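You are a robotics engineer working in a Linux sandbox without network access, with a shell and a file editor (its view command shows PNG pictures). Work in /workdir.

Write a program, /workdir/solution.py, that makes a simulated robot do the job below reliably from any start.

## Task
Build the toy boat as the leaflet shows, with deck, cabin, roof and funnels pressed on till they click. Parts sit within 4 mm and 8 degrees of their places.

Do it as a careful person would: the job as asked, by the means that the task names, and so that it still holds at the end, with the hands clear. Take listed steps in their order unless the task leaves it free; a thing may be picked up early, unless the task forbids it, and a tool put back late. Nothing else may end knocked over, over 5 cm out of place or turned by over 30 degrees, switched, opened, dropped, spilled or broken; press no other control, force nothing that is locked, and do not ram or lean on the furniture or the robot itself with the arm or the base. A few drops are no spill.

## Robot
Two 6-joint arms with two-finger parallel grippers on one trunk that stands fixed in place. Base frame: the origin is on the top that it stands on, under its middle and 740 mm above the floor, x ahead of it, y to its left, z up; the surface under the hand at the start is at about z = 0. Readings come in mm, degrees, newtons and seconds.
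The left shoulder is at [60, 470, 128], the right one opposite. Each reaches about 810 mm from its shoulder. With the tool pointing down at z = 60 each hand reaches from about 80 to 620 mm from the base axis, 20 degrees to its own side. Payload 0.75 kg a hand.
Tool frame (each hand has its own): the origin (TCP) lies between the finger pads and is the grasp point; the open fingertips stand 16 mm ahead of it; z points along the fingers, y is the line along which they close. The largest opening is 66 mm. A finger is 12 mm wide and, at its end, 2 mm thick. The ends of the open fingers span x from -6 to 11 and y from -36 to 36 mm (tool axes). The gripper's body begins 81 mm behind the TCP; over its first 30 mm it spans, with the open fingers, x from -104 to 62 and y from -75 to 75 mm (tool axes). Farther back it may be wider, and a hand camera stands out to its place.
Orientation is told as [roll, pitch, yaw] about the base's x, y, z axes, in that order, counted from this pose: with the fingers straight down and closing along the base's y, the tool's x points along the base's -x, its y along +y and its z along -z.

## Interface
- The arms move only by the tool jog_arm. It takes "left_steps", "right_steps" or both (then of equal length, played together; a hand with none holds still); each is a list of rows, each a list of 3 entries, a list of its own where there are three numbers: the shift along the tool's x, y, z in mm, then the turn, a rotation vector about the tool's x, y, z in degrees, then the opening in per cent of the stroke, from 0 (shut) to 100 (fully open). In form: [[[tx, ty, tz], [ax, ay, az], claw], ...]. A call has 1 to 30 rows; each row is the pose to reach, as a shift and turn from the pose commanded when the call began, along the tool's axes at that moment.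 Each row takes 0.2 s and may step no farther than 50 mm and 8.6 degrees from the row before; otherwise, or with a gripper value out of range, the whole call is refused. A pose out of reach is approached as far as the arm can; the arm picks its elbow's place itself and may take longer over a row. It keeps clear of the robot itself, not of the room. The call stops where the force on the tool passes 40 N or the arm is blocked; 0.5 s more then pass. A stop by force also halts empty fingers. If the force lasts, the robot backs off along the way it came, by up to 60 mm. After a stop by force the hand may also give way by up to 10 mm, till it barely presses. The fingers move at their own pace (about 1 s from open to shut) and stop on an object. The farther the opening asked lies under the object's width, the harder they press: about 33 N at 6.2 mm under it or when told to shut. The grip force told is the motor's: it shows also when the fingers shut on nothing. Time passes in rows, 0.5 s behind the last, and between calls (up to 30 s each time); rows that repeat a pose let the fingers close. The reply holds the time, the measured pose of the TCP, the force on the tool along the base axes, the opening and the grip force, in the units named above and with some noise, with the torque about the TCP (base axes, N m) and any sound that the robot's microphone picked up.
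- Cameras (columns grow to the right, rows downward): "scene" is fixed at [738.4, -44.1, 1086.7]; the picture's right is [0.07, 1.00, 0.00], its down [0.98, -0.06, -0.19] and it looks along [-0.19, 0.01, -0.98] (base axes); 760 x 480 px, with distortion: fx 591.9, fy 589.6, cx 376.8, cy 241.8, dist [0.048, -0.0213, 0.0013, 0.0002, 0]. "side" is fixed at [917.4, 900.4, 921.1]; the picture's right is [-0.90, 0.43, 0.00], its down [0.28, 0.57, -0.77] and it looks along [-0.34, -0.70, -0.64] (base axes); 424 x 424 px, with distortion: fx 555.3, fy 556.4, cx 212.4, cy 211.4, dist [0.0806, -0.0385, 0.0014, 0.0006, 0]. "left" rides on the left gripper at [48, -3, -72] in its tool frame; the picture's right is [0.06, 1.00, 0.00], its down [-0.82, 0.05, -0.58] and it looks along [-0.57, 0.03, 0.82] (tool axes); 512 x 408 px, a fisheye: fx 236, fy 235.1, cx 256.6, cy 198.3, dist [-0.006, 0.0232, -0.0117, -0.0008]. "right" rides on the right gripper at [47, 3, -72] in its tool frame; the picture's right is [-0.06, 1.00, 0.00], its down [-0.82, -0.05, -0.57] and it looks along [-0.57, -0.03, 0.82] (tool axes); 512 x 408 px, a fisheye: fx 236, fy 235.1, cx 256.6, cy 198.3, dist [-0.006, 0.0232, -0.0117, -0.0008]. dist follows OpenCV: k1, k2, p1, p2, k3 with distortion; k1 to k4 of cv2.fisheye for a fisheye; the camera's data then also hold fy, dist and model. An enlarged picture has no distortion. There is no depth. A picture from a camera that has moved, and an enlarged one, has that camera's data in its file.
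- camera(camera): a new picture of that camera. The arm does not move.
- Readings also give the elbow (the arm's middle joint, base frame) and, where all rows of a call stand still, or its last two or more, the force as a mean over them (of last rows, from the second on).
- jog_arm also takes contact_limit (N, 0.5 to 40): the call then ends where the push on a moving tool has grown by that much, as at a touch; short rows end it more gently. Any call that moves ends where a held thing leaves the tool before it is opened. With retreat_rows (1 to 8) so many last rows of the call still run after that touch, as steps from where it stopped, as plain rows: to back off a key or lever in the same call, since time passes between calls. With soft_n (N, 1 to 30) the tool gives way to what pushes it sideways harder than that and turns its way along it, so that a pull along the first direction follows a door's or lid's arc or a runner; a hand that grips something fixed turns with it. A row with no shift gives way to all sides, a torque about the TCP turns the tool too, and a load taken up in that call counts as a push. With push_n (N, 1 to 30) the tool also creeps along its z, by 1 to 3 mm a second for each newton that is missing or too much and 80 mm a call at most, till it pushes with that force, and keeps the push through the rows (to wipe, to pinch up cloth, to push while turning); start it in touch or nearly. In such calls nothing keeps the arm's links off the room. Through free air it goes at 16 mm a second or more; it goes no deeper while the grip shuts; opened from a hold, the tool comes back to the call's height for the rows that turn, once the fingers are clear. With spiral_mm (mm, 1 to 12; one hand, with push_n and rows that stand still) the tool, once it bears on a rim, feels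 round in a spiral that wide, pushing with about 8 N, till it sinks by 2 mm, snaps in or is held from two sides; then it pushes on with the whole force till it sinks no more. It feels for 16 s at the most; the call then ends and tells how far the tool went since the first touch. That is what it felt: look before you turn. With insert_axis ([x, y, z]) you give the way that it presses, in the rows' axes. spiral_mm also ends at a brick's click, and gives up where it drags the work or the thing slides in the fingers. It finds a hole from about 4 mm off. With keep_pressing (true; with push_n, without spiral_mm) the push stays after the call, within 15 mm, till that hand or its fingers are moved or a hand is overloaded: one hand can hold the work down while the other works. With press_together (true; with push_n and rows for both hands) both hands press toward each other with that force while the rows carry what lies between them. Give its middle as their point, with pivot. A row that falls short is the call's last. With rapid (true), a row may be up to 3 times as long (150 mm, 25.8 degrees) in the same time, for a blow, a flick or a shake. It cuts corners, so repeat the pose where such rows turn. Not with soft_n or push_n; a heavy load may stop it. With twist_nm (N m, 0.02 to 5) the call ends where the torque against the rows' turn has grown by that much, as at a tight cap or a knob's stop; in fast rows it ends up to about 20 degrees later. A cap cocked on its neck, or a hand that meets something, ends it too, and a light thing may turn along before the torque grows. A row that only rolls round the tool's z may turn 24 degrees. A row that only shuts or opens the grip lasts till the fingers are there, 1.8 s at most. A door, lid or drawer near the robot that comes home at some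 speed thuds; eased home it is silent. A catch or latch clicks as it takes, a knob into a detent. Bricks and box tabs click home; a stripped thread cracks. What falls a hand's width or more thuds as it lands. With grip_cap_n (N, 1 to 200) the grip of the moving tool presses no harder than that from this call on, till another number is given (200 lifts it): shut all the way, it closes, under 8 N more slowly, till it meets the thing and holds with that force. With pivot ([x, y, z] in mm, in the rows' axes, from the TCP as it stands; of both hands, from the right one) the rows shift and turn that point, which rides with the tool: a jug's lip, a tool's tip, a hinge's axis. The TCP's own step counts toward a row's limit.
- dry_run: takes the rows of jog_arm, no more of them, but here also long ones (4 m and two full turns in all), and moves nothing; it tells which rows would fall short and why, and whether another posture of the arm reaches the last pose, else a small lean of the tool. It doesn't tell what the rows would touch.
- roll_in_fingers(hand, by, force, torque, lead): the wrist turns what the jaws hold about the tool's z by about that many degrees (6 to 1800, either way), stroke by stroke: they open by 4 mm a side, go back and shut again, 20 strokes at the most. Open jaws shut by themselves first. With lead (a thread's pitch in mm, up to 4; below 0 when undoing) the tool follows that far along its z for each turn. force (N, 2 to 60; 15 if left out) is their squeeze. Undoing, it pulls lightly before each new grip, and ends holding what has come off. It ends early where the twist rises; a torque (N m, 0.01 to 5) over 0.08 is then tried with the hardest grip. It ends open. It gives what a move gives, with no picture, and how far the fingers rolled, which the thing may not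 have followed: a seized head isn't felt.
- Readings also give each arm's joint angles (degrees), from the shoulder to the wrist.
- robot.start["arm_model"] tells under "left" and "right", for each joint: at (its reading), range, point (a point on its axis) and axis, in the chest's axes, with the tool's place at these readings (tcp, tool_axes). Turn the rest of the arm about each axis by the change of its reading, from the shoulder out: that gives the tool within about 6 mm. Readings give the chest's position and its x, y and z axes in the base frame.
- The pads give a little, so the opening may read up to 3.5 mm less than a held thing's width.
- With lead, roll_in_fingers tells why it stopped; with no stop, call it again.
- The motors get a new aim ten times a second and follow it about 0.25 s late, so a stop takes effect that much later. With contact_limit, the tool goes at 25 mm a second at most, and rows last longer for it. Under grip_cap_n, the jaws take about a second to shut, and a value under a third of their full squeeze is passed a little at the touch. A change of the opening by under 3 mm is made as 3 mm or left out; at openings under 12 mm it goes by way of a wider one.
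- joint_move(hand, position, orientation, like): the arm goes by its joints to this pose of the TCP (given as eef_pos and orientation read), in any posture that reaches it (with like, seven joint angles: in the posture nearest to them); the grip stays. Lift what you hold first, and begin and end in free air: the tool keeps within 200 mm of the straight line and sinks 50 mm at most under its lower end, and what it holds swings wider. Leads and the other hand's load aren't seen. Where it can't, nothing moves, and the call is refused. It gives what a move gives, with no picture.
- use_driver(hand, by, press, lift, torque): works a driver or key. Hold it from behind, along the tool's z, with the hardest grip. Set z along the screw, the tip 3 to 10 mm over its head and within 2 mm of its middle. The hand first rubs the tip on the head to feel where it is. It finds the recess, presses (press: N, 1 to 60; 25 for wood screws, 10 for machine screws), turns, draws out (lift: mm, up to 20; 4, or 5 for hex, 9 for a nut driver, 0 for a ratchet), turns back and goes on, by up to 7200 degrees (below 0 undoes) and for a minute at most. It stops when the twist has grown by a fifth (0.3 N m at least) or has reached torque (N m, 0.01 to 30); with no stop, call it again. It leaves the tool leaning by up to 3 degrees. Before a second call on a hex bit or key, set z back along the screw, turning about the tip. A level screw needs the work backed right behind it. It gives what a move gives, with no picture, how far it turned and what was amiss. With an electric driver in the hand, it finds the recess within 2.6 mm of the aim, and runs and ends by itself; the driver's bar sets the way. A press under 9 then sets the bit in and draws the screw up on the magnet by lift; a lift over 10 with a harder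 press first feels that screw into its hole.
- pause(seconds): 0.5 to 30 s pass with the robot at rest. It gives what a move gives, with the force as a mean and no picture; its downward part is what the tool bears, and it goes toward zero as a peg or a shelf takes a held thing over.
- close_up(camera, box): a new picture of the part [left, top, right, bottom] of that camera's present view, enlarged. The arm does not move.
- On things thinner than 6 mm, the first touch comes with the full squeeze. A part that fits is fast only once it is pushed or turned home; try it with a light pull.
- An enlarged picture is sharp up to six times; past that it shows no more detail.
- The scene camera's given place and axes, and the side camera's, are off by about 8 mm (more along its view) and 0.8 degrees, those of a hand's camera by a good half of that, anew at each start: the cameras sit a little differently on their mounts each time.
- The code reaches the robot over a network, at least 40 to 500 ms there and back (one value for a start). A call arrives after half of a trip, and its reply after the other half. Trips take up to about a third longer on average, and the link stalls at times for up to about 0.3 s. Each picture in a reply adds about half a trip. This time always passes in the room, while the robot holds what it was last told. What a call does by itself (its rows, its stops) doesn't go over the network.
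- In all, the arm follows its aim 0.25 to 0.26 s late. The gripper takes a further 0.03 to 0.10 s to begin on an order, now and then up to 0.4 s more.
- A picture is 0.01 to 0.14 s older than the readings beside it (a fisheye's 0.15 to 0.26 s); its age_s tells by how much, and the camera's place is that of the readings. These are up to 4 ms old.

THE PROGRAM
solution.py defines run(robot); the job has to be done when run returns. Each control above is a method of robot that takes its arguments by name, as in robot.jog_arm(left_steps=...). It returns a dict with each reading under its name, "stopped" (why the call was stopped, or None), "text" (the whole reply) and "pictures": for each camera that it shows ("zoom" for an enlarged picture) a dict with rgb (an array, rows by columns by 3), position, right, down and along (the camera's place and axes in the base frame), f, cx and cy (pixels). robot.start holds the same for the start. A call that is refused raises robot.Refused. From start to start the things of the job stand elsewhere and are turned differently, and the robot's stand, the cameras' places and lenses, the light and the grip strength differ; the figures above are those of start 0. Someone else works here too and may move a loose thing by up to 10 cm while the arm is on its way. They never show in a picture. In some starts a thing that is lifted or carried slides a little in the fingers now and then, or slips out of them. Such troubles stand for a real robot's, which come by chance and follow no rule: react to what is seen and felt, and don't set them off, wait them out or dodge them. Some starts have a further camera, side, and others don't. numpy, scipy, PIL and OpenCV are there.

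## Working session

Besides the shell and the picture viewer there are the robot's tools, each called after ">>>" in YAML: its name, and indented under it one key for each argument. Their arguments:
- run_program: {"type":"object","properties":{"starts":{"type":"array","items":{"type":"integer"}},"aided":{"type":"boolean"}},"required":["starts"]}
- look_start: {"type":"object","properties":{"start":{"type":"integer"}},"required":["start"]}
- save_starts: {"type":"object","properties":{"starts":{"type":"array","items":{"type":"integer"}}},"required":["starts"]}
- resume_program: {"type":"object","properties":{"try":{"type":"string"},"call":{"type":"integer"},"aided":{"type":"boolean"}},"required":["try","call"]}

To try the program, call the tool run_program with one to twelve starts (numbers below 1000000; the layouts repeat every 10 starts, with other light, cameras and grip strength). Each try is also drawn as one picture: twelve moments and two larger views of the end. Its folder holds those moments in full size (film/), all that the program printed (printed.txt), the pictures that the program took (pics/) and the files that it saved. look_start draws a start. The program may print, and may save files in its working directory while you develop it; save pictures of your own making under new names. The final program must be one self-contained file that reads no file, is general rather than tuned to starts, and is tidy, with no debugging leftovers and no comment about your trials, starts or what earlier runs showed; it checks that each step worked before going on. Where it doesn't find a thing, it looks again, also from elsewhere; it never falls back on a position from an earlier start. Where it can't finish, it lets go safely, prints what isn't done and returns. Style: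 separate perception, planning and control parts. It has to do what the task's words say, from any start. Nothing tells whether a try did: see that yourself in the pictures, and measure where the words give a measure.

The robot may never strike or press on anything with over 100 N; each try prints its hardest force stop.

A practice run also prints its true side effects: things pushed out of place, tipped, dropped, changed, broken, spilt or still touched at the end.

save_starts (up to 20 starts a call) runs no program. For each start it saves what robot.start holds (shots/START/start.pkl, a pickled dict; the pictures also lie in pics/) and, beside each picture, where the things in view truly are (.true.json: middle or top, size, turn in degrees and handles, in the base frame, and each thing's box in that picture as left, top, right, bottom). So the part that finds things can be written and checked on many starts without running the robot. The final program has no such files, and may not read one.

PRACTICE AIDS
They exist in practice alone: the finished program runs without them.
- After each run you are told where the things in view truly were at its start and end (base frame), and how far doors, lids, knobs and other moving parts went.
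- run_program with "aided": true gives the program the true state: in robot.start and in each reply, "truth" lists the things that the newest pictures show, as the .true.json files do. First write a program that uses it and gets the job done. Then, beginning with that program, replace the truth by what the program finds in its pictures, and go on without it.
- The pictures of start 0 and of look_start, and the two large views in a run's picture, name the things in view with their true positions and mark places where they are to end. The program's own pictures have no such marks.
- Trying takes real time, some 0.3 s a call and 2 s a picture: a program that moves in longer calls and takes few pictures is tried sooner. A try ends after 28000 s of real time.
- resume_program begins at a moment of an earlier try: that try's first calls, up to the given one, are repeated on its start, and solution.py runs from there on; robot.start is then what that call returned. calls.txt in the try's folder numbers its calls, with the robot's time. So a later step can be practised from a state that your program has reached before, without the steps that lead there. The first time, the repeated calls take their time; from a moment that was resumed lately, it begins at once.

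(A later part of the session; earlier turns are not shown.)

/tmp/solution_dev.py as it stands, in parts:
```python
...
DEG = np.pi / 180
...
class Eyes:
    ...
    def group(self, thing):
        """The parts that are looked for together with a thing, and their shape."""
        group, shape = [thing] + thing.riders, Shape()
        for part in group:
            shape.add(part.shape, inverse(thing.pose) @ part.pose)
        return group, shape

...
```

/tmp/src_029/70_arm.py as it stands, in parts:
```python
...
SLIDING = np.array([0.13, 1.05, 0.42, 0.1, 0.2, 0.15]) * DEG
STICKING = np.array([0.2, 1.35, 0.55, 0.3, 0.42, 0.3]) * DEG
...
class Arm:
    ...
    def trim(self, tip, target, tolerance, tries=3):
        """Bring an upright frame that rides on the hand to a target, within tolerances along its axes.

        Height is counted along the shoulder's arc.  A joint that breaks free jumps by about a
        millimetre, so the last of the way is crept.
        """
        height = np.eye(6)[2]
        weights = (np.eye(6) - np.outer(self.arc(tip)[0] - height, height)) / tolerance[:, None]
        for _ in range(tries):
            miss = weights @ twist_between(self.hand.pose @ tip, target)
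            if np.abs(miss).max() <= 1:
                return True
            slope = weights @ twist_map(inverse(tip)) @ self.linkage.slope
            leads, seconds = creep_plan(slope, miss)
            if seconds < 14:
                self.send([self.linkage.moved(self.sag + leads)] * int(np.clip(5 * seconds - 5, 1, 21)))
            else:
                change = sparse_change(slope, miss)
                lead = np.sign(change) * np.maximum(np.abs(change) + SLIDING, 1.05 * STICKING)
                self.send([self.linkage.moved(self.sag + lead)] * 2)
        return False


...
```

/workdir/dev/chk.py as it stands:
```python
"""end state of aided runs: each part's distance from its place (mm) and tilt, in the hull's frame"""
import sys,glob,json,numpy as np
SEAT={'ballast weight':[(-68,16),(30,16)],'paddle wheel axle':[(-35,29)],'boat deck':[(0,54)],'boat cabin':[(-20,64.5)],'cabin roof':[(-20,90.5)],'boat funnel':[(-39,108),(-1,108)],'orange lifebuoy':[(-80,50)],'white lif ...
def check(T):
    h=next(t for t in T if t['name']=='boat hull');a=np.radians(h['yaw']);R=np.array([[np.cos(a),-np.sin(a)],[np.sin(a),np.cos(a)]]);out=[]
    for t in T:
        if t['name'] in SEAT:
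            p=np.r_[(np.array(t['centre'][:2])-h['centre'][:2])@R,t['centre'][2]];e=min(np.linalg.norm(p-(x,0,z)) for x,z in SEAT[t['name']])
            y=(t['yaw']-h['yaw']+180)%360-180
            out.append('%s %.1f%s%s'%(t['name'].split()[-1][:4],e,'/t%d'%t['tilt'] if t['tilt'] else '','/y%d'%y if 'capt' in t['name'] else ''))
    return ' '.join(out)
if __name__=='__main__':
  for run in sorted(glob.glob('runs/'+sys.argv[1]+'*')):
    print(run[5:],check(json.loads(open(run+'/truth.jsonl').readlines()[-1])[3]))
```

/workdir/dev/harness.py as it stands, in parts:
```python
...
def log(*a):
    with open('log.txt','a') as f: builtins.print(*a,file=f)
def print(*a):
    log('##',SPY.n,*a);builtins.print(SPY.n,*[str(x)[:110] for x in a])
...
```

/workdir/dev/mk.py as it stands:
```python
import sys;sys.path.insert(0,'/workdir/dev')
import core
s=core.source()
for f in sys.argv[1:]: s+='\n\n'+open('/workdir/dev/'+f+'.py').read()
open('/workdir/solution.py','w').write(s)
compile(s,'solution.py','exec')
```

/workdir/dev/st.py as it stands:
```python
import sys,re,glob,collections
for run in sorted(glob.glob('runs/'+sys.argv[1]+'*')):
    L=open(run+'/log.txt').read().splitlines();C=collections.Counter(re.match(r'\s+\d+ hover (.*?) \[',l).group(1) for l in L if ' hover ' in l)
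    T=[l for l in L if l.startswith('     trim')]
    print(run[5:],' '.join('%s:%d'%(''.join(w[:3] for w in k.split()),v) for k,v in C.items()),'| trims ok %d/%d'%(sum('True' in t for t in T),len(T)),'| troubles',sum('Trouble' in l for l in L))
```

>>> run_program:
  starts: [42,39,40,41]
  aided: true

```text
start 42: the program ran to its end; ended at 946 s after 543 calls; force stops 0; side effects: none; picture: runs/030_start42/film.png
truly, at the start (base frame, mm): boat hull middle [480.0, -78.0, 20.0], turned 77.0 degrees; ballast weight middle [605.0, -308.0, 15.0], turned 175.0 degrees; ballast weight middle [609.0, -258.0, 15.0], turned 175.0 degrees; paddle wheel axle middle [488.0, -268.0, 31.0], turned 175.0 degrees; boat mast middle [418.0, 259.0, 51.0], turned 88.0 degrees; toy captain middle [473.0, 257.0, 25.0], turned 88.0 degrees; orange lifebuoy middle [536.0, 248.0, 9.0], turned 88.0 degrees; white lifebuoy middle [600.0, 246.0, 9.0], turned 88.0 degrees; boat deck middle [508.0, -377.0, 22.0], turned 175.0 degrees; boat cabin middle [590.0, 139.0, 24.0], turned 88.0 degrees; cabin roof middle [510.0, 141.0, 15.0], turned 88.0 degrees; boat funnel middle [414.0, 119.0, 22.0], turned 88.0 degrees; boat funnel middle [416.0, 177.0, 22.0], turned 88.0 degrees; boat leaflet middle [193.0, 76.0, 133.0], turned 99.0 degrees; small red t-shirt middle [204.0, -254.0, 11.0], its own corners (two of the hem, then the upper outer ends) [[95.0, -281.0, 12.0], [95.0, -207.0, 8.0], [174.0, -188.0, 9.0], [176.0, -319.0, 11.0]], the middle of its top edge [92.0, -259.0, 8.0], 27% lying open; deck parts tray middle [518.0, -326.0, 7.0], turned 85.0 degrees
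truly, at the end (base frame, mm): boat hull middle [399.0, -25.0, 20.0], turned 126.0 degrees; ballast weight middle [382.0, 1.0, 16.0], turned -55.0 degrees; ballast weight middle [440.0, -79.0, 16.0], turned -55.0 degrees; paddle wheel axle middle [420.0, -53.0, 29.0], turned -144.0 degrees; boat mast middle [355.0, 36.0, 92.0], turned 65.0 degrees; toy captain middle [376.0, 9.0, 66.0], turned 125.0 degrees; orange lifebuoy middle [447.0, -91.0, 50.0], turned 170.0 degrees; white lifebuoy middle [447.0, -90.0, 60.0], turned 96.0 degrees; boat deck middle [399.0, -25.0, 54.0], turned 126.0 degrees; boat cabin middle [411.0, -41.0, 65.0], turned 126.0 degrees; cabin roof middle [411.0, -41.0, 91.0], turned 126.0 degrees; boat funnel middle [399.0, -25.0, 108.0], turned 81.0 degrees; boat funnel middle [423.0, -57.0, 108.0], turned 65.0 degrees; deck parts tray middle [518.0, -326.0, 7.0], turned 85.0 degrees; small red t-shirt middle [204.0, -254.0, 11.0], its own corners (two of the hem, then the upper outer ends) [[95.0, -281.0, 12.0], [95.0, -207.0, 8.0], [174.0, -188.0, 9.0], [176.0, -319.0, 11.0]], the middle of its top edge [92.0, -259.0, 8.0], 27% lying open; cabin parts tray middle [506.0, 186.0, 9.0], turned 88.0 degrees
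542 The boat is built.
543 t 920.5 real 1003 cpu 128

start 39: the program ran to its end; ended at 970 s after 538 calls; force stops 0; side effects: none; picture: runs/030_start39/film.png
truly, at the start (base frame, mm): boat hull middle [484.0, -39.0, 20.0], turned 85.0 degrees; ballast weight middle [612.0, -339.0, 15.0], turned 175.0 degrees; ballast weight middle [616.0, -289.0, 15.0], turned 175.0 degrees; paddle wheel axle middle [495.0, -300.0, 31.0], turned 175.0 degrees; boat mast middle [395.0, 268.0, 51.0], turned 94.0 degrees; toy captain middle [450.0, 271.0, 25.0], turned 94.0 degrees; orange lifebuoy middle [513.0, 267.0, 9.0], turned 94.0 degrees; white lifebuoy middle [577.0, 272.0, 9.0], turned 94.0 degrees; boat deck middle [516.0, -409.0, 22.0], turned 175.0 degrees; boat cabin middle [577.0, 164.0, 24.0], turned 94.0 degrees; cabin roof middle [497.0, 159.0, 15.0], turned 94.0 degrees; boat funnel middle [404.0, 128.0, 22.0], turned 94.0 degrees; boat funnel middle [400.0, 186.0, 22.0], turned 94.0 degrees; boat leaflet middle [196.0, 136.0, 133.0], turned 88.0 degrees; small red t-shirt middle [204.0, -254.0, 11.0], its own corners (two of the hem, then the upper outer ends) [[95.0, -281.0, 12.0], [95.0, -207.0, 8.0], [174.0, -188.0, 9.0], [176.0, -319.0, 11.0]], the middle of its top edge [92.0, -259.0, 8.0], 27% lying open; cabin parts tray middle [489.0, 204.0, 9.0], turned 94.0 degrees
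truly, at the end (base frame, mm): boat hull middle [391.0, -28.0, 20.0], turned 124.0 degrees; ballast weight middle [429.0, -85.0, 16.0], turned 125.0 degrees; ballast weight middle [375.0, -4.0, 16.0], turned -55.0 degrees; paddle wheel axle middle [411.0, -57.0, 29.0], turned -146.0 degrees; boat mast middle [349.0, 34.0, 92.0], turned 64.0 degrees; toy captain middle [368.0, 6.0, 66.0], turned 125.0 degrees; orange lifebuoy middle [437.0, -94.0, 50.0], turned 109.0 degrees; white lifebuoy middle [437.0, -94.0, 60.0], turned 96.0 degrees; boat deck middle [391.0, -28.0, 54.0], turned 124.0 degrees; boat cabin middle [402.0, -45.0, 65.0], turned 124.0 degrees; cabin roof middle [402.0, -45.0, 91.0], turned 124.0 degrees; boat funnel middle [391.0, -28.0, 108.0], turned 94.0 degrees; boat funnel middle [413.0, -61.0, 108.0], turned -161.0 degrees; deck parts tray middle [525.0, -358.0, 7.0], turned 85.0 degrees; small red t-shirt middle [204.0, -254.0, 11.0], its own corners (two of the hem, then the upper outer ends) [[95.0, -281.0, 12.0], [95.0, -207.0, 8.0], [174.0, -188.0, 9.0], [176.0, -319.0, 11.0]], the middle of its top edge [92.0, -259.0, 8.0], 27% lying open; cabin parts tray middle [489.0, 204.0, 9.0], turned 94.0 degrees
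537 The boat is built.
538 t 949.1 real 1007 cpu 122

start 40: the program ran to its end; ended at 1206 s after 565 calls; force stops 0; side effects: none; picture: runs/030_start40/film.png
truly, at the start (base frame, mm): boat hull middle [494.0, -88.0, 20.0], turned 85.0 degrees; ballast weight middle [594.0, -323.0, 15.0], turned 175.0 degrees; ballast weight middle [598.0, -274.0, 15.0], turned 175.0 degrees; paddle wheel axle middle [477.0, -285.0, 31.0], turned 175.0 degrees; boat mast middle [412.0, 262.0, 51.0], turned 97.0 degrees; toy captain middle [467.0, 268.0, 25.0], turned 97.0 degrees; orange lifebuoy middle [530.0, 268.0, 9.0], turned 97.0 degrees; white lifebuoy middle [594.0, 275.0, 9.0], turned 97.0 degrees; boat deck middle [498.0, -394.0, 22.0], turned 175.0 degrees; boat cabin middle [599.0, 168.0, 24.0], turned 97.0 degrees; cabin roof middle [520.0, 159.0, 15.0], turned 97.0 degrees; boat funnel middle [429.0, 123.0, 22.0], turned 97.0 degrees; boat funnel middle [422.0, 180.0, 22.0], turned 97.0 degrees; boat leaflet middle [196.0, 156.0, 133.0], turned 87.0 degrees; small red t-shirt middle [204.0, -254.0, 11.0], its own corners (two of the hem, then the upper outer ends) [[95.0, -281.0, 12.0], [95.0, -207.0, 8.0], [174.0, -188.0, 9.0], [176.0, -319.0, 11.0]], the middle of its top edge [92.0, -259.0, 8.0], 27% lying open; cabin parts tray middle [510.0, 203.0, 9.0], turned 97.0 degrees
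truly, at the end (base frame, mm): boat hull middle [387.0, -31.0, 20.0], turned 127.0 degrees; ballast weight middle [370.0, -6.0, 16.0], turned -53.0 degrees; ballast weight middle [428.0, -85.0, 16.0], turned 127.0 degrees; paddle wheel axle middle [408.0, -58.0, 29.0], turned -143.0 degrees; boat mast middle [342.0, 29.0, 92.0], turned 67.0 degrees; toy captain middle [364.0, 2.0, 66.0], turned 127.0 degrees; orange lifebuoy middle [437.0, -95.0, 50.0], turned 120.0 degrees; white lifebuoy middle [436.0, -95.0, 60.0], turned 110.0 degrees; boat deck middle [387.0, -31.0, 54.0], turned 127.0 degrees; boat cabin middle [399.0, -47.0, 65.0], turned 126.0 degrees; cabin roof middle [399.0, -47.0, 91.0], turned 127.0 degrees; boat funnel middle [411.0, -63.0, 108.0], turned 47.0 degrees; boat funnel middle [388.0, -31.0, 108.0], turned 38.0 degrees; deck parts tray middle [507.0, -342.0, 7.0], turned 85.0 degrees; small red t-shirt middle [204.0, -254.0, 11.0], its own corners (two of the hem, then the upper outer ends) [[95.0, -281.0, 12.0], [95.0, -207.0, 8.0], [174.0, -188.0, 9.0], [176.0, -319.0, 11.0]], the middle of its top edge [92.0, -259.0, 8.0], 27% lying open; cabin parts tray middle [510.0, 203.0, 9.0], turned 97.0 degrees
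564 The boat is built.
565 t 1169.2 real 1202 cpu 138

start 41: the program ran to its end; ended at 1134 s after 652 calls; force stops 0; side effects: none; picture: runs/030_start41/film.png
truly, at the start (base frame, mm): boat hull middle [479.0, -74.0, 20.0], turned 115.0 degrees; ballast weight middle [602.0, -302.0, 15.0], turned -170.0 degrees; ballast weight middle [594.0, -252.0, 15.0], turned -170.0 degrees; paddle wheel axle middle [479.0, -294.0, 31.0], turned -170.0 degrees; boat mast middle [397.0, 260.0, 51.0], turned 95.0 degrees; toy captain middle [452.0, 265.0, 25.0], turned 95.0 degrees; orange lifebuoy middle [515.0, 262.0, 9.0], turned 95.0 degrees; white lifebuoy middle [579.0, 267.0, 9.0], turned 95.0 degrees; boat deck middle [527.0, -394.0, 22.0], turned -170.0 degrees; boat cabin middle [581.0, 160.0, 24.0], turned 95.0 degrees; cabin roof middle [501.0, 154.0, 15.0], turned 95.0 degrees; boat funnel middle [408.0, 121.0, 22.0], turned 95.0 degrees; boat funnel middle [404.0, 179.0, 22.0], turned 95.0 degrees; boat leaflet middle [193.0, 72.0, 133.0], turned 89.0 degrees; cabin parts tray middle [492.0, 198.0, 9.0], turned 95.0 degrees; small red t-shirt middle [204.0, -254.0, 11.0], its own corners (two of the hem, then the upper outer ends) [[95.0, -281.0, 12.0], [95.0, -207.0, 8.0], [174.0, -188.0, 9.0], [176.0, -319.0, 11.0]], the middle of its top edge [92.0, -259.0, 8.0], 27% lying open
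truly, at the end (base frame, mm): boat hull middle [394.0, -29.0, 20.0], turned 127.0 degrees; ballast weight middle [377.0, -5.0, 16.0], turned -54.0 degrees; ballast weight middle [434.0, -83.0, 16.0], turned 126.0 degrees; paddle wheel axle middle [415.0, -56.0, 29.0], turned -144.0 degrees; boat mast middle [349.0, 31.0, 92.0], turned 66.0 degrees; toy captain middle [370.0, 3.0, 66.0], turned 127.0 degrees; orange lifebuoy middle [443.0, -93.0, 50.0], turned 145.0 degrees; white lifebuoy middle [442.0, -95.0, 60.0], turned 111.0 degrees; boat deck middle [394.0, -29.0, 54.0], turned 127.0 degrees; boat cabin middle [406.0, -45.0, 65.0], turned 127.0 degrees; cabin roof middle [406.0, -45.0, 91.0], turned 127.0 degrees; boat funnel middle [394.0, -29.0, 108.0], turned 81.0 degrees; boat funnel middle [418.0, -61.0, 108.0], turned -157.0 degrees; deck parts tray middle [523.0, -342.0, 7.0], turned 100.0 degrees; small red t-shirt middle [204.0, -254.0, 11.0], its own corners (two of the hem, then the upper outer ends) [[95.0, -281.0, 12.0], [95.0, -207.0, 8.0], [174.0, -188.0, 9.0], [176.0, -319.0, 11.0]], the middle of its top edge [92.0, -259.0, 8.0], 27% lying open; cabin parts tray middle [492.0, 198.0, 9.0], turned 95.0 degrees
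274 Trouble: the right arm was stopped in row 6 (right hand): the held thing left the tool
651 The boat is built.
652 t 1112.6 real 1219 cpu 160
```

```bash
cd /workdir && python dev/chk.py 030; python dev/st.py 030; python dev/moves.py 030; grep -n "Trouble" -B14 -A22 runs/030_start41/log.txt | cut -c1-420
```

```text
030_start39 weig 0.6 weig 1.2 axle 0.4/t11 mast 1.1 capt 1.0/y1 life 1.3 life 1.3 deck 0.0 cabi 0.7 roof 0.7 funn 1.0 funn 0.7
030_start40 weig 1.5 weig 0.3 axle 1.0/t11 mast 1.0 capt 2.3/y0 life 1.9 life 0.9 deck 0.0 cabi 0.5 roof 0.5 funn 1.0 funn 0.9
030_start41 weig 1.1 weig 1.0 axle 1.0/t11 mast 1.0 capt 2.0/y0 life 0.9 life 2.1 deck 0.0 cabi 0.5 roof 0.5 funn 1.0 funn 1.0
030_start42 weig 1.8 weig 1.4 axle 0.5/t11 mast 0.8 capt 1.7/y-1 life 1.6 life 1.0 deck 0.0 cabi 0.6 roof 0.6 funn 1.0 funn 1.2
030_start39 aftwei:1 forwei:1 axl:1 dec:1 cab:1 roo:1 aftfun:1 forfun:1 orabuo:1 whibuo:1 cap:1 mas:1 | trims ok 24/29 | troubles 0
030_start40 aftwei:4 forwei:2 axl:1 dec:1 cab:1 roo:1 aftfun:1 forfun:1 orabuo:1 whibuo:1 cap:1 mas:1 | trims ok 28/33 | troubles 0
030_start41 aftwei:2 forwei:1 axl:1 dec:1 cab:1 roo:1 aftfun:1 forfun:1 orabuo:1 whibuo:1 cap:1 mas:4 | trims ok 26/34 | troubles 1
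030_start42 aftwei:2 forwei:1 axl:1 dec:1 cab:1 roo:1 aftfun:1 forfun:1 orabuo:1 whibuo:1 cap:1 mas:1 | trims ok 28/30 | troubles 0
030_start40 41 45 96.7 boat funnel [429.0, 123.0, 22.0] 97.0 -> [474.0, 123.0, 22.0] 77.0 tilt 0
030_start41 46 49 93.6 boat hull [479.0, -74.0, 20.0] 115.0 -> [533.0, -96.0, 20.0] 117.0 tilt 0
165-     trim True 1 calls 1s [ 1.2  1.  -1.5] -> [-0.3  0.7 -0.9] [ 0.1  0.2 -0.1] sag [0.0, -1.27, -0.58, 0.02, 0.11, 0.01]
166-time_s: 460.0
167-left_eef_pos: [350.1, 548.8, 209.5]
168-left_orientation: [-0.8, -0.8, 18.4]
169-left_wrist_force: [-0.3, 0.5, -0.2]
170-left_torque: [0.01, 0.01, 0.0]
171-left_grip_width: 46.6
172-left_grip_force: 0.0
173-left_joint angles: [-15.7, -11.5, 0.0, 106.2, 0.8, 84.4, 2.6]
174-left_elbow: [59.0, 470.0, 433.9]
175-right_eef_pos: [540.7, -389.7, 60.4]
176-right_orientation: [2.2, -0.1, 6.1]
177-right_wrist_force: [0.4, 0.5, -0.6]
178-   ! 274 jog_arm stopped in row 6 (right hand): the held thing left the tool; the commanded pose is now the measured one {}
179:## 274 Trouble: the right arm was stopped in row 6 (right hand): the held thing left the tool
180-     see 279 scene white buoy m0.82 c0.21 s1.00 [ 3.2 -1.8 -0.6] [-0.9 -0.8  0. ]
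181-     see 280 scene white buoy m0.66 c0.15 s1.00 [ 4.5 -3.7 -0.1] [-3.1 -1.2  0. ]
182-   found 281 scene deck m0.90 c0.61 [ 524.6 -395.8    4.5] h-171 lean0
183-   found 285 scene white buoy m0.70 c0.16 [ 451.3 -179.     0. ] h35 lean0
184-== checkpoint call 285 t 466.4 real 478 cpu 74
185--- take 285 deck [ 524.6 -395.8    4.5] right t0 h9 cost0 open43
186-     see 287 right deck m0.91 c0.94 s0.90 [ 0.7  1.  -0.7] [-0.2 -0.6 -0. ]
187-     see 289 right deck m0.90 c0.92 s0.86 [ 0.1 -0.1 -0.3] [-0. -0.  0.]
188-     see 291 right deck m0.88 c0.83 s0.80 [ 0.2  0.1 -0.1] [ 0.1 -0.1 -0.1]
189-     trim True 1 calls 1s [ 0.6 -0.3 -1.4] -> [-0.5  0.5 -0.2] [0.1 0.1 0.4] sag [0.0, -1.29, -0.39, 0.02, 0.11, 0.01]
190-   held 28.9
191-     see 299 right deck m0.86 c0.76 s0.65 [ 0.4  0.2 -0.3] [ 0.5 -0.1  0.3]
192-     see 299 right hull m0.68 c0.89 s0.05 [ 0.2 -0.3 -0.4] [ 0.  -0.1  0.1]
193-     see 301 right deck m0.84 c0.80 s0.73 [ 0.1 -0.2  0.1] [-0.2  0.   0.1]
194-     see 301 right hull m0.70 c0.96 s0.06 [-0.1  0.2 -0.7] [ 0.2 -0.3 -0.1]
195-     trim True 2 calls 8s [ 0.6 -0.4 -1.3] -> [-0.  -0.6  0.7] [-0.3 -0.2 -0.1] sag [0.0, -1.36, -0.44, 0.02, 0.08, 0.01]
196-   303 hover deck [ 0.2 -0.   7.3] [-0.1  0.1  0.1] F [ 2.   3.3 -0.3] w 28.9
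197-   304 dip deck [0.1 0.7 1.9] [0.5 0.1 0.1] F [-4.9 -7.1  1.5] w 28.9
198-   305 down deck [0.2 0.6 2.1] [-0.1 -0.   0. ] F [4.7 7.1 4.2] w 28.9
199-     see 306 right deck m0.87 c0.76 s0.65 [ 0.   0.1 -0.1] [-0.1 -0.2 -0.2]
200-     see 306 right hull m0.67 c0.80 s0.06 [ 0.2  0.3 -0.3] [ 0.4 -0.1 -0.4]
201-   306 seen deck [0.1 0.4 2.1] [-0.2 -0.2  0.1] F [4.7 7.1 4.2] w 28.9
```

```bash
cd /workdir && sed -n 270,276p runs/030_start41/calls.txt | cut -c1-300; python - <<'EOF'
import json
for l in open('/workdir/runs/030_start41/arm.jsonl'):
    d=json.loads(l)
    if 268<=d['n']<=277: print(d['n'],d['t'],d['by'],d['rows'],d['held'],d['grip'],d['width'],d['force'])
for l in open('/workdir/runs/030_start41/truth.jsonl'):
    n,t,c,T=json.loads(l)
    if 262<=n<=282: print(n,t,c,[(q['centre'],q['yaw'],q['tilt']) for q in T if 'boat deck' in q['name']])
EOF
grep -l "left the tool\|has slipped" runs/*/log.txt runs/*/printed.txt; ls runs | tail -50 | tr '\n' ' '; grep -h "heard" runs/0[23]*/log.txt | sed 's/.*heard/heard/' | sort | uniq -c
```

```text
270 454.5 s jog_arm
271 455.6 s jog_arm
272 456.4 s jog_arm
273 457.9 s jog_arm
274 460.0 s jog_arm
275 461.7 s jog_arm
276 465.6 s jog_arm
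268 452.2 follow 5 None 0.1 43.9 [0.4, 0.6, 2.6]
270 454.5 follow 7 None 0.0 43.9 [1.5, 0.4, 1.9]
271 455.6 trim 2 None 0.0 43.9 [-2.4, -1.0, 0.9]
272 456.4 ease 1 None 0.1 43.9 [3.9, 0.8, -0.1]
273 457.9 grip 1 None 33.5 28.9 [0.2, -0.2, 0.2]
275 461.7 follow 5 None 23.1 0.0 [0.4, 0.7, -2.9]
276 465.6 follow 16 None 23.4 0.0 [2.7, -0.3, 0.7]
262 438.7 side [([527.0, -394.0, 22.0], -170.0, 0)]
263 438.7 side [([527.0, -394.0, 22.0], -170.0, 0)]
265 448.5 right [([527.0, -394.0, 22.0], -170.0, 0)]
267 450.3 right [([527.0, -394.0, 22.0], -170.0, 0)]
269 452.2 right [([527.0, -394.0, 22.0], -170.0, 0)]
278 466.4 scene [([526.0, -393.0, 22.0], -171.0, 0)]
279 466.4 scene [([526.0, -393.0, 22.0], -171.0, 0)]
280 466.4 scene [([526.0, -393.0, 22.0], -171.0, 0)]
281 466.4 scene [([526.0, -393.0, 22.0], -171.0, 0)]
282 466.4 scene [([526.0, -393.0, 22.0], -171.0, 0)]
runs/030_start41/log.txt
runs/030_start41/printed.txt
017_start6 017_start7 017_start8 017_start9 018_start20 018_start21 018_start22 018_start24 019_start23 019_start25 019_start26 019_start27 019_start28 019_start29 019_start31 019_start32 020_start25 020_start28 021_start28 022_start28 023_start23 023_start26 023_start29 023_start31 024_start1 024_start11 024_start2 025_start28 026_start23 026_start27 026_start33 026_start34 026_start35 026_start36 026_start37 026_start38 027_start39 027_start40 027_start41 027_start42 027_start43 027_start44 027_start45 027_start46 028_start42 029_start42 030_start39 030_start40 030_start41 030_start42      65 heard': 'snap'}
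      1 heard': 'snap, pop'}
```

```bash
cd /workdir && cat > dev/slide.py <<'EOF'
"""largest surprises in sightings of held parts"""
import sys,glob,json,re,numpy as np
for pre in sys.argv[1:]:
  for run in sorted(glob.glob('runs/'+pre+'*')):
    try: L=open(run+'/log.txt').read().splitlines()
    except: continue
    held=None;out=[];first=False
    for l in L:
        m=re.match(r'-- take \d+ (.*?) \[',l)
        if m: name=m.group(1);held=None
        if l.startswith('   held'): held=name;k=0
        if ' after ' in l or 'checkpoint' in l: held=None
        m=re.match(r'\s+see (\d+) (left|right) (.*?)( wide)? m(\S+) c(\S+) s(\S+) \[(.*?)\] \[(.*?)\]',l)
        if m and m.group(3)==held:
            d=np.array(m.group(8).split(),float);r=np.array(m.group(9).split(),float);k+=1
            if np.linalg.norm(d)>2.5 or np.linalg.norm(r[:2])>4: out.append('%s#%d@%s %.1fmm %.0fd'%(held[:7],k,m.group(1),np.linalg.norm(d),np.linalg.norm(r[:2])))
    print(run[5:],' | '.join(out))
EOF
python dev/slide.py 019 026 030; grep -n "take.*mast" -A60 runs/030_start41/log.txt | grep -v "see .* \(hull\|deck\)" | cut -c1-170
```

```text
019_start23 orange #2@36 2.5mm 0d
019_start25 white b#1@78 0.9mm 5d | fore we#3@187 2.1mm 11d
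019_start26 orange #2@35 5.0mm 1d
019_start27 
019_start28 orange #1@29 2.5mm 2d | orange #2@29 2.6mm 2d | deck#4@279 2.5mm 1d | orange #4@449 2.6mm 1d
019_start29 orange #1@30 3.3mm 2d | orange #2@30 3.4mm 2d
019_start31 orange #1@30 3.3mm 2d | white b#2@75 8.4mm 7d
019_start32 orange #2@39 3.1mm 1d | orange #2@64 3.3mm 2d | white b#1@84 3.2mm 2d | fore fu#4@472 2.9mm 0d
026_start23 orange #2@37 3.1mm 2d | hull#1@128 2.6mm 5d
026_start27 hull#1@128 2.5mm 1d
026_start33 orange #2@38 4.0mm 3d | orange #1@59 2.8mm 1d | orange #2@59 2.8mm 1d | deck#4@289 2.9mm 0d | mast#1@550 2.5mm 1d
026_start34 white b#2@80 7.2mm 8d | white b#1@442 0.8mm 4d
026_start35 orange #2@38 6.9mm 4d | aft wei#8@183 3.7mm 0d | captain#4@543 4.9mm 1d
026_start36 orange #3@42 3.4mm 1d | orange #2@65 3.1mm 1d | white b#2@88 2.8mm 1d | white b#3@88 2.9mm 1d | aft wei#3@177 0.9mm 5d | aft wei#6@191 2.7mm 2d
026_start37 orange #1@34 2.7mm 2d | orange #2@39 3.4mm 1d | deck#4@301 2.9mm 0d | cabin#3@326 2.8mm 1d | mast#3@569 5.3mm 5d | mast#8@585 5.4mm 5d | mast#10@591 2.9mm 2d | mast#11@595 1.1mm 6d
026_start38 orange #1@33 2.6mm 1d | white b#2@83 7.7mm 7d
030_start39 orange #1@33 3.0mm 2d | orange #2@38 3.2mm 0d
030_start40 orange #2@36 2.5mm 2d | white b#1@83 2.8mm 1d | white b#2@83 2.8mm 1d | hull#1@128 2.6mm 1d
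030_start41 white b#2@83 7.4mm 7d | hull#1@140 5.9mm 3d
030_start42 
418:-- take 572 mast [398.4 257.6   4. ] left t9 h-25 cost0 open32
419-     see 574 left mast m0.74 c0.50 s0.70 [ 1.8 -0.3  1.3] [-0.7 -0.   0. ]
420-     see 576 left mast m0.73 c0.49 s0.71 [ 0.  -0.2  0.1] [-0.2  0.  -0. ]
421-     see 578 left mast m0.62 c0.25 s0.76 [-0.3  0.2 -0.6] [ 0.1 -0.   0. ]
422-     see 578 left mast wide m0.62 c0.25 s0.76 [-0.3  0.2 -0.6] [ 0.1 -0.   0. ]
423-     trim False 3 calls 12s [ 1.6 -0.1 -2.9] -> [-0.  -1.5  0.7] [-0.2 -0.2 -0. ] sag [0.0, -1.13, -0.57, 0.32, 0.08, 0.03]
424-   held 17.3
425-     see 587 left mast m0.76 c0.55 s0.72 [ 0.4 -0.9 -0.5] [-1.1 -0.6  0. ]
428-     see 589 left mast m0.70 c0.32 s0.72 [0.3 0.3 0. ] [ 0.6 -0.2  0. ]
431-     trim False 5 calls 14s [ 1.2 -1.9  2.2] -> [ 1.2 -0.8  1.2] [-1.   0.5  0.1] sag [0.0, -1.02, -0.83, 0.36, 0.19, 0.03]
432-   594 hover mast [-1.4  0.5 18.3] [ 0.6 -0.2 -0.1] F [ 2.3 -3.9  1.1] w 17.3
433-   595 dip mast [-2.5  1.  14.6] [ 1.  -0.3 -0.1] F [-1.8  3.8  5.1] w 17.3
434-   596 down mast [-2.9  0.6 14.4] [-0.5  0.6 -0.1] F [ 0.9 -3.7  6. ] w 17.3
435-     see 599 left mast m0.71 c0.31 s0.73 [-0.1  0.2 -0.1] [ 0.2  0.1 -0. ]
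438-     trim False 5 calls 7s [ 1.9 -2.4  1.4] -> [ 1.4 -2.1  2.9] [-1.2 -0.6 -0. ] sag [0.0, -1.02, -0.76, 0.36, 0.14, 0.03]
439-   604 hover mast [-0.7  1.4 16.6] [0.9 0.8 0. ] F [ 2.9 -4.1 -0.8] w 17.3
440-   605 dip mast [-1.8  1.5 14.3] [1.1 0.9 0.1] F [-0.1  0.9  8.1] w 17.3
441-   606 down mast [-2.4  1.1 14.4] [-0.4  0.4 -0.1] F [ 3.2 -4.1  8.6] w 17.3
442-     see 609 left mast m0.69 c0.31 s0.73 [-0.1  0.2  0.2] [ 0.   0.1 -0. ]
445-     trim False 5 calls 7s [ 2.5 -2.3  0.9] -> [ 2.  -1.   0.2] [-0.6  0.2  0. ] sag [0.0, -1.02, -0.73, 0.36, 0.1, 0.03]
446-   614 hover mast [-0.8 -0.2 19.3] [ 0.3  0.  -0. ] F [-0.4 -0.1 -0.3] w 17.3
447-   615 dip mast [-1.9  0.5 14.6] [ 0.6 -0.  -0.1] F [-1.5  1.7  6.1] w 17.3
448-   616 down mast [-2.2  0.3 14.9] [-0.5  0.6 -0.1] F [ 2.8 -4.2  5.6] w 17.3
449-     see 619 left mast m0.70 c0.33 s0.73 [-0.1  0.1 -0.1] [ 0.2  0.1 -0. ]
452-     trim False 5 calls 7s [ 2.1 -2.2  1.6] -> [ 1.8 -0.8  0.1] [-0.6  0.1  0. ] sag [0.0, -1.02, -0.72, 0.36, 0.09, 0.03]
453-   624 hover mast [-0.3 -0.5 19.5] [ 0.3  0.1 -0. ] F [ 0.2  0.3 -0.6] w 17.3
454-   625 dip mast [-0.4  0.8  8.3] [ 1.2 -0.4 -0.1] F [-1.2  2.7  0.2] w 17.3
455-   626 down mast [-0.4  1.9  2.4] [ 0.7 -0.3  0. ] F [ 5.5 -7.3  0.7] w 17.3
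456-   627 down mast [-0.8  1.2 -0.2] [-0.   0.1 -0. ] F [ 3.3 -4.3  3.2] w 17.3
457-     see 628 left mast m0.73 c0.43 s0.67 [-0.1 -0.1  0.1] [-0.2  0.1 -0. ]
460-   628 seen mast [-0.6 -1.  -1.4] [-0.6  0.4 -0.4] F [ 3.3 -4.3  3.2] w 17.3
463-     see 632 left mast m0.75 c0.39 s0.70 [-0.5 -0.4 -0.2] [-0.4  0.6  0. ]
464-   632 after mast [-0.5 -0.3 -0.2] [-0.4  0.6  0. ] F [-0.4  0.8 -3. ] w 32.6
465-== checkpoint call 637 t 1112.6 real 1181 cpu 141
467-     see 638 scene aft weight m0.00 c0.00 s0.00 [0. 0. 0.] [0. 0. 0.]
468-     see 639 side aft weight m0.00 c0.00 s0.00 [0. 0. 0.] [0. 0. 0.]
470-     see 640 scene fore weight m0.00 c0.00 s0.00 [0. 0. 0.] [0. 0. 0.]
471-     see 641 side fore weight m0.00 c0.00 s0.00 [0. 0. 0.] [0. 0. 0.]
476-     see 649 side captain m0.90 c0.55 s0.20 [0.3 0.7 0.5] [ 1.2 -1.   0. ]
```

```bash
cd /workdir && python - <<'EOF'
import json,numpy as np
np.set_printoptions(suppress=True,precision=2,linewidth=200)
for l in open('/workdir/runs/030_start41/arm.jsonl'):
    d=json.loads(l)
    if 586<=d['n']<=626: print(d['n'],d['t'],d['by'],d['rows'],'moved',np.degrees(np.array(d['joints'])-d['before']),'lead-sag',np.degrees(np.array(d['lead'])-d['sag']))
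EOF
```

```text
586 1032.0 follow 20 moved [ 24.21  23.01 -44.16   0.83  22.61  -5.58] lead-sag [-0.    1.12 -0.03 -0.3  -0.03  0.23]
588 1035.2 follow 7 moved [-0.18  1.08  2.42  0.7  -3.06 -0.39] lead-sag [-0.41  0.82  0.24  0.31  0.07 -0.47]
590 1037.7 trim 2 moved [-0.1   0.   -0.23  0.2   0.02 -0.15] lead-sag [-0.24 -0.   -0.36 -0.2  -0.02 -0.22]
591 1038.7 trim 2 moved [ 0.02 -0.05  0.05 -0.11 -0.09  0.05] lead-sag [-0.36  0.05 -0.05  0.11  0.09 -0.4 ]
592 1039.7 trim 2 moved [-0.02 -0.01  0.12  0.03 -0.01 -0.12] lead-sag [-0.29  0.01  0.46 -0.03  0.01 -0.21]
593 1044.6 trim 21 moved [-0.01 -0.04  0.03 -0.01 -0.1  -0.01] lead-sag [-0.14 -0.43  0.26 -0.22 -0.22 -0.21]
594 1049.4 trim 21 moved [ 0.05  0.07 -0.11 -0.1   0.15  0.08] lead-sag [-0.2  -0.57  0.52 -0.12 -0.45 -0.25]
595 1052.0 dip 10 moved [ 0.07  0.43 -0.03  0.12 -0.11  0.04] lead-sag [-0.07  1.41  0.03 -0.12  0.11 -0.04]
596 1053.9 follow 6 moved [ 0.04 -1.57  2.83 -0.05 -2.96  0.05] lead-sag [-0.29  0.03  0.48 -0.33  0.16 -0.14]
597 1055.1 follow 3 moved [ 0.04 -0.06 -0.91 -0.1   1.18  0.1 ] lead-sag [-0.04 -1.14 -0.25  0.1  -0.08 -0.09]
598 1056.3 follow 3 moved [-0.16  0.36 -0.38  0.09  0.63 -0.26] lead-sag [-0.33  1.07 -0.84 -0.27  0.57 -0.2 ]
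600 1059.2 trim 2 moved [-0.16  0.14 -0.32  0.23  0.17 -0.22] lead-sag [-0.27 -0.14 -0.29 -0.23 -0.17 -0.27]
601 1060.2 trim 2 moved [-0.01 -0.05  0.08 -0.01 -0.23 -0.02] lead-sag [-0.37  0.05 -0.08  0.01  0.23 -0.41]
602 1061.2 trim 2 moved [-0.09 -0.1   0.39  0.25 -0.   -0.15] lead-sag [-0.27 -1.32  0.19 -0.25  0.   -0.25]
603 1062.2 trim 2 moved [-0.09  0.06 -0.23  0.29 -0.15 -0.08] lead-sag [-0.3  -0.06 -0.46 -0.29  0.15 -0.33]
604 1063.3 trim 2 moved [-0.13 -0.08  0.42  0.14 -0.14 -0.17] lead-sag [-0.31 -1.34  0.16 -0.14  0.14 -0.33]
605 1065.5 dip 8 moved [ 0.    0.36 -0.16  0.21 -0.01  0.05] lead-sag [-0.    1.31  0.16 -0.21  0.01 -0.05]
606 1067.3 follow 6 moved [ 0.71 -0.86  1.51 -1.4  -1.67  0.75] lead-sag [-0.13  0.19  0.54 -0.21 -0.08 -0.04]
607 1068.6 follow 3 moved [ 0.03 -0.02 -0.61  0.02  1.03  0.05] lead-sag [-0.03 -1.18 -0.54 -0.02  0.05 -0.07]
608 1070.0 follow 4 moved [-0.19  0.57 -1.12  0.06  0.95 -0.18] lead-sag [-0.41  0.81 -0.36 -0.19  0.17 -0.4 ]
610 1072.8 trim 2 moved [-0.    0.06 -0.19 -0.11  0.03  0.03] lead-sag [-0.48 -0.06 -0.39  0.11 -0.03 -0.45]
611 1073.8 trim 2 moved [-0.04  0.02 -0.05  0.02  0.03 -0.15] lead-sag [-0.39 -0.02  0.05 -0.02 -0.03 -0.24]
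612 1074.8 trim 2 moved [-0. -0.  0.  0. -0. -0.] lead-sag [-0.4  -0.    0.    0.   -0.   -0.32]
613 1075.9 trim 2 moved [-0.01 -0.01  0.01 -0.02 -0.01  0.09] lead-sag [-0.39  0.01 -0.01  0.02  0.01 -0.41]
614 1076.9 trim 2 moved [-0.01  0.01 -0.04  0.    0.03 -0.01] lead-sag [-0.37 -0.01  0.04 -0.   -0.03 -0.34]
615 1079.7 dip 11 moved [ 0.08  0.43  0.17  0.12 -0.3   0.04] lead-sag [-0.08  1.52 -0.17 -0.12  0.3  -0.04]
616 1081.5 follow 6 moved [ 0.07 -1.13  1.94 -0.1  -2.01  0.04] lead-sag [-0.18  0.08  0.53 -0.3   0.05  0.03]
617 1082.7 follow 3 moved [ 0.01 -0.05 -0.72  0.01  0.96  0.03] lead-sag [-0.01 -1.13 -0.37 -0.01  0.04 -0.04]
618 1084.2 follow 4 moved [-0.07  0.63 -0.93 -0.14  1.01  0.  ] lead-sag [-0.42  0.81 -0.43 -0.11  0.29 -0.4 ]
620 1086.9 trim 2 moved [-0.1   0.01 -0.26  0.02  0.15 -0.2 ] lead-sag [-0.35 -0.01 -0.31 -0.02 -0.15 -0.2 ]
621 1087.9 trim 2 moved [ 0.01 -0.05  0.07 -0.03 -0.12  0.11] lead-sag [-0.37  0.05 -0.07  0.03  0.12 -0.42]
622 1088.9 trim 2 moved [-0.01  0.01 -0.04  0.    0.03 -0.01] lead-sag [-0.34 -0.01  0.04 -0.   -0.03 -0.31]
623 1090.0 trim 2 moved [0. 0. 0. 0. 0. 0.] lead-sag [-0.34 -0.    0.    0.   -0.   -0.32]
624 1091.0 trim 2 moved [-0.01  0.01 -0.02  0.    0.01 -0.01] lead-sag [-0.33 -0.01  0.02 -0.   -0.01 -0.31]
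625 1093.8 dip 11 moved [ 0.03  1.16  0.09  0.09 -0.16  0.01] lead-sag [-0.03  0.8  -0.09 -0.09  0.16 -0.01]
626 1095.2 follow 4 moved [ 0.19 -0.49  2.01 -0.29 -2.01  0.33] lead-sag [-0.02 -1.28  0.51 -0.19 -0.09  0.01]
```

```bash
cd /workdir && cat > dev/fric.py <<'EOF'
import json,glob,sys,numpy as np
np.set_printoptions(suppress=True,precision=2,linewidth=220)
for run in sorted(sum([glob.glob('runs/'+p+'*') for p in sys.argv[1:]],[])):
    D=[json.loads(l) for l in open(run+'/arm.jsonl')]
    for side in('left','right'):
        R=[d for d in D if d['side']==side and d['by']=='follow' and not d['adrift'] and d['rows']<12 and abs(d['force'][2])<3]
        mv=np.degrees([np.array(d['joints'])-d['before'] for d in R]);ld=np.degrees([d['lead'] for d in R]);out=[]
        for j in range(6):
            p,n=ld[mv[:,j]>0.3,j],ld[mv[:,j]<-0.3,j]
            out.append('%5.2f±%.2f %5.2f±%.2f'%(np.median(n),n.std(),np.median(p),p.std()) if len(p)>1 and len(n)>1 else ' '*21)
        print(run[9:],side[0],' | '.join(out))
EOF
python dev/fric.py 030 026_start3[3-7]
```

```text
start33 l                       | -2.52±0.04 -0.31±0.19 | -0.90±0.26  0.18±0.29 | -0.17±0.25  0.16±0.21 | -0.20±0.21  0.19±0.16 | -0.09±0.19 -0.09±0.19
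start33 r                       | -2.31±0.48 -0.37±0.21 | -1.09±0.38  0.20±0.40 | -0.07±0.14  0.04±0.03 | -0.14±0.32  0.37±0.29 | -0.11±0.16  0.04±0.28
start34 l                       | -2.54±0.26 -0.16±0.19 | -0.80±0.21 -0.03±0.14 | -0.23±0.25  0.06±0.24 | -0.30±0.21  0.11±0.26 | -0.28±0.25  0.28±0.23
start34 r                       | -2.63±0.28 -0.30±0.17 | -0.82±0.21  0.14±0.18 | -0.04±0.09  0.06±0.18 | -0.26±0.18  0.17±0.24 | -0.17±0.09  0.27±0.15
start35 l -0.18±0.13  0.13±0.09 | -2.84±0.44 -0.39±0.19 | -0.51±0.63  0.54±0.33 | -0.12±0.73  0.32±0.28 | -0.62±0.36 -0.37±0.41 | -0.34±0.27 -0.07±0.57
start35 r                       |                       | -0.93±0.40  0.17±0.32 | -0.19±0.18 -0.02±0.10 | -0.23±0.25  0.26±0.15 | -0.26±0.18  0.18±0.23
start36 l -0.20±0.06  0.05±0.14 | -2.29±0.44 -0.16±0.14 | -1.81±0.52 -0.75±0.42 |  0.22±0.45  0.35±0.40 |  0.10±0.27  0.69±0.30 |  0.28±0.59 -0.13±0.55
start36 r -0.13±0.05  0.21±0.06 | -2.60±0.30 -0.27±0.16 | -0.76±0.44  0.00±0.24 | -0.14±0.17  0.09±0.13 | -0.19±0.22  0.27±0.34 | -0.04±0.18  0.29±0.16
start37 l                       | -2.71±0.36 -0.10±0.26 | -1.05±0.23 -0.27±0.47 |  0.25±0.24  0.29±0.27 | -0.18±0.32  0.31±0.22 | -0.20±0.31 -0.04±0.35
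start37 r -0.08±0.08  0.19±0.09 | -2.38±0.48 -0.15±0.22 | -0.97±0.65 -0.10±0.26 |  0.04±0.08  0.10±0.20 | -0.23±0.21  0.58±0.56 | -0.14±0.21  0.11±0.16
start39 l -0.19±0.04  0.23±0.07 | -2.73±0.42 -0.19±0.16 | -1.04±0.26 -0.09±0.20 | -0.00±0.30  0.32±0.15 | -0.07±0.22  0.26±0.29 | -0.11±0.22  0.14±0.31
start39 r -0.13±0.11  0.20±0.04 | -2.31±0.26 -0.22±0.26 | -0.88±0.47 -0.15±0.30 |  0.04±0.11  0.08±0.14 | -0.06±0.26  0.13±0.39 | -0.10±0.16  0.25±0.18
start40 l                       | -2.31±0.11 -0.29±0.14 | -1.08±0.19  0.02±0.23 | -0.09±0.18  0.20±0.23 | -0.23±0.24  0.24±0.12 | -0.07±0.25  0.03±0.33
start40 r                       | -2.54±0.38 -0.13±0.19 | -0.85±0.41 -0.18±0.25 | -0.02±0.12  0.06±0.16 | -0.06±0.20  0.43±0.39 | -0.08±0.21  0.08±0.18
start41 l                       | -2.52±0.34 -0.19±0.14 | -1.11±0.22 -0.11±0.19 |  0.26±0.19  0.46±0.25 | -0.18±0.25  0.32±0.22 | -0.05±0.32  0.05±0.12
start41 r                       | -3.04±0.16 -0.24±0.11 | -0.95±0.20 -0.03±0.21 |  0.01±0.12  0.10±0.14 | -0.16±0.23  0.32±0.21 | -0.09±0.16  0.19±0.15
start42 l                       | -2.75±0.15 -0.18±0.11 | -0.80±0.15  0.15±0.19 | -0.10±0.30  0.31±0.26 | -0.21±0.21  0.10±0.15 | -0.17±0.19  0.02±0.34
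start42 r -0.10±0.04  0.11±0.07 | -2.63±0.31 -0.19±0.19 | -0.81±0.25 -0.09±0.25 | -0.15±0.14  0.15±0.07 | -0.07±0.26  0.36±0.21 | -0.04±0.14  0.09±0.17
```

```bash
cd /workdir && python - <<'EOF'
def sub(path,old,new):
    s=open(path).read();assert s.count(old)==1,(path,old,s.count(old));open(path,'w').write(s.replace(old,new))
sub('src/70_arm.py','''                lead = np.sign(change) * np.maximum(np.abs(change) + SLIDING, 1.05 * STICKING)
''','''                stickier = np.clip(np.sign(change) * (self.lead() - self.sag) - STICKING, 0, 0.3 * DEG)
                lead = np.sign(change) * (np.maximum(np.abs(change) + SLIDING, 1.05 * STICKING) + stickier)
''')
EOF
python dev/mk.py harness; df -h /workdir | tail -1; du -sh runs
```

```text
/dev/vda        252G   12G   70G  15% /
11G	runs
```

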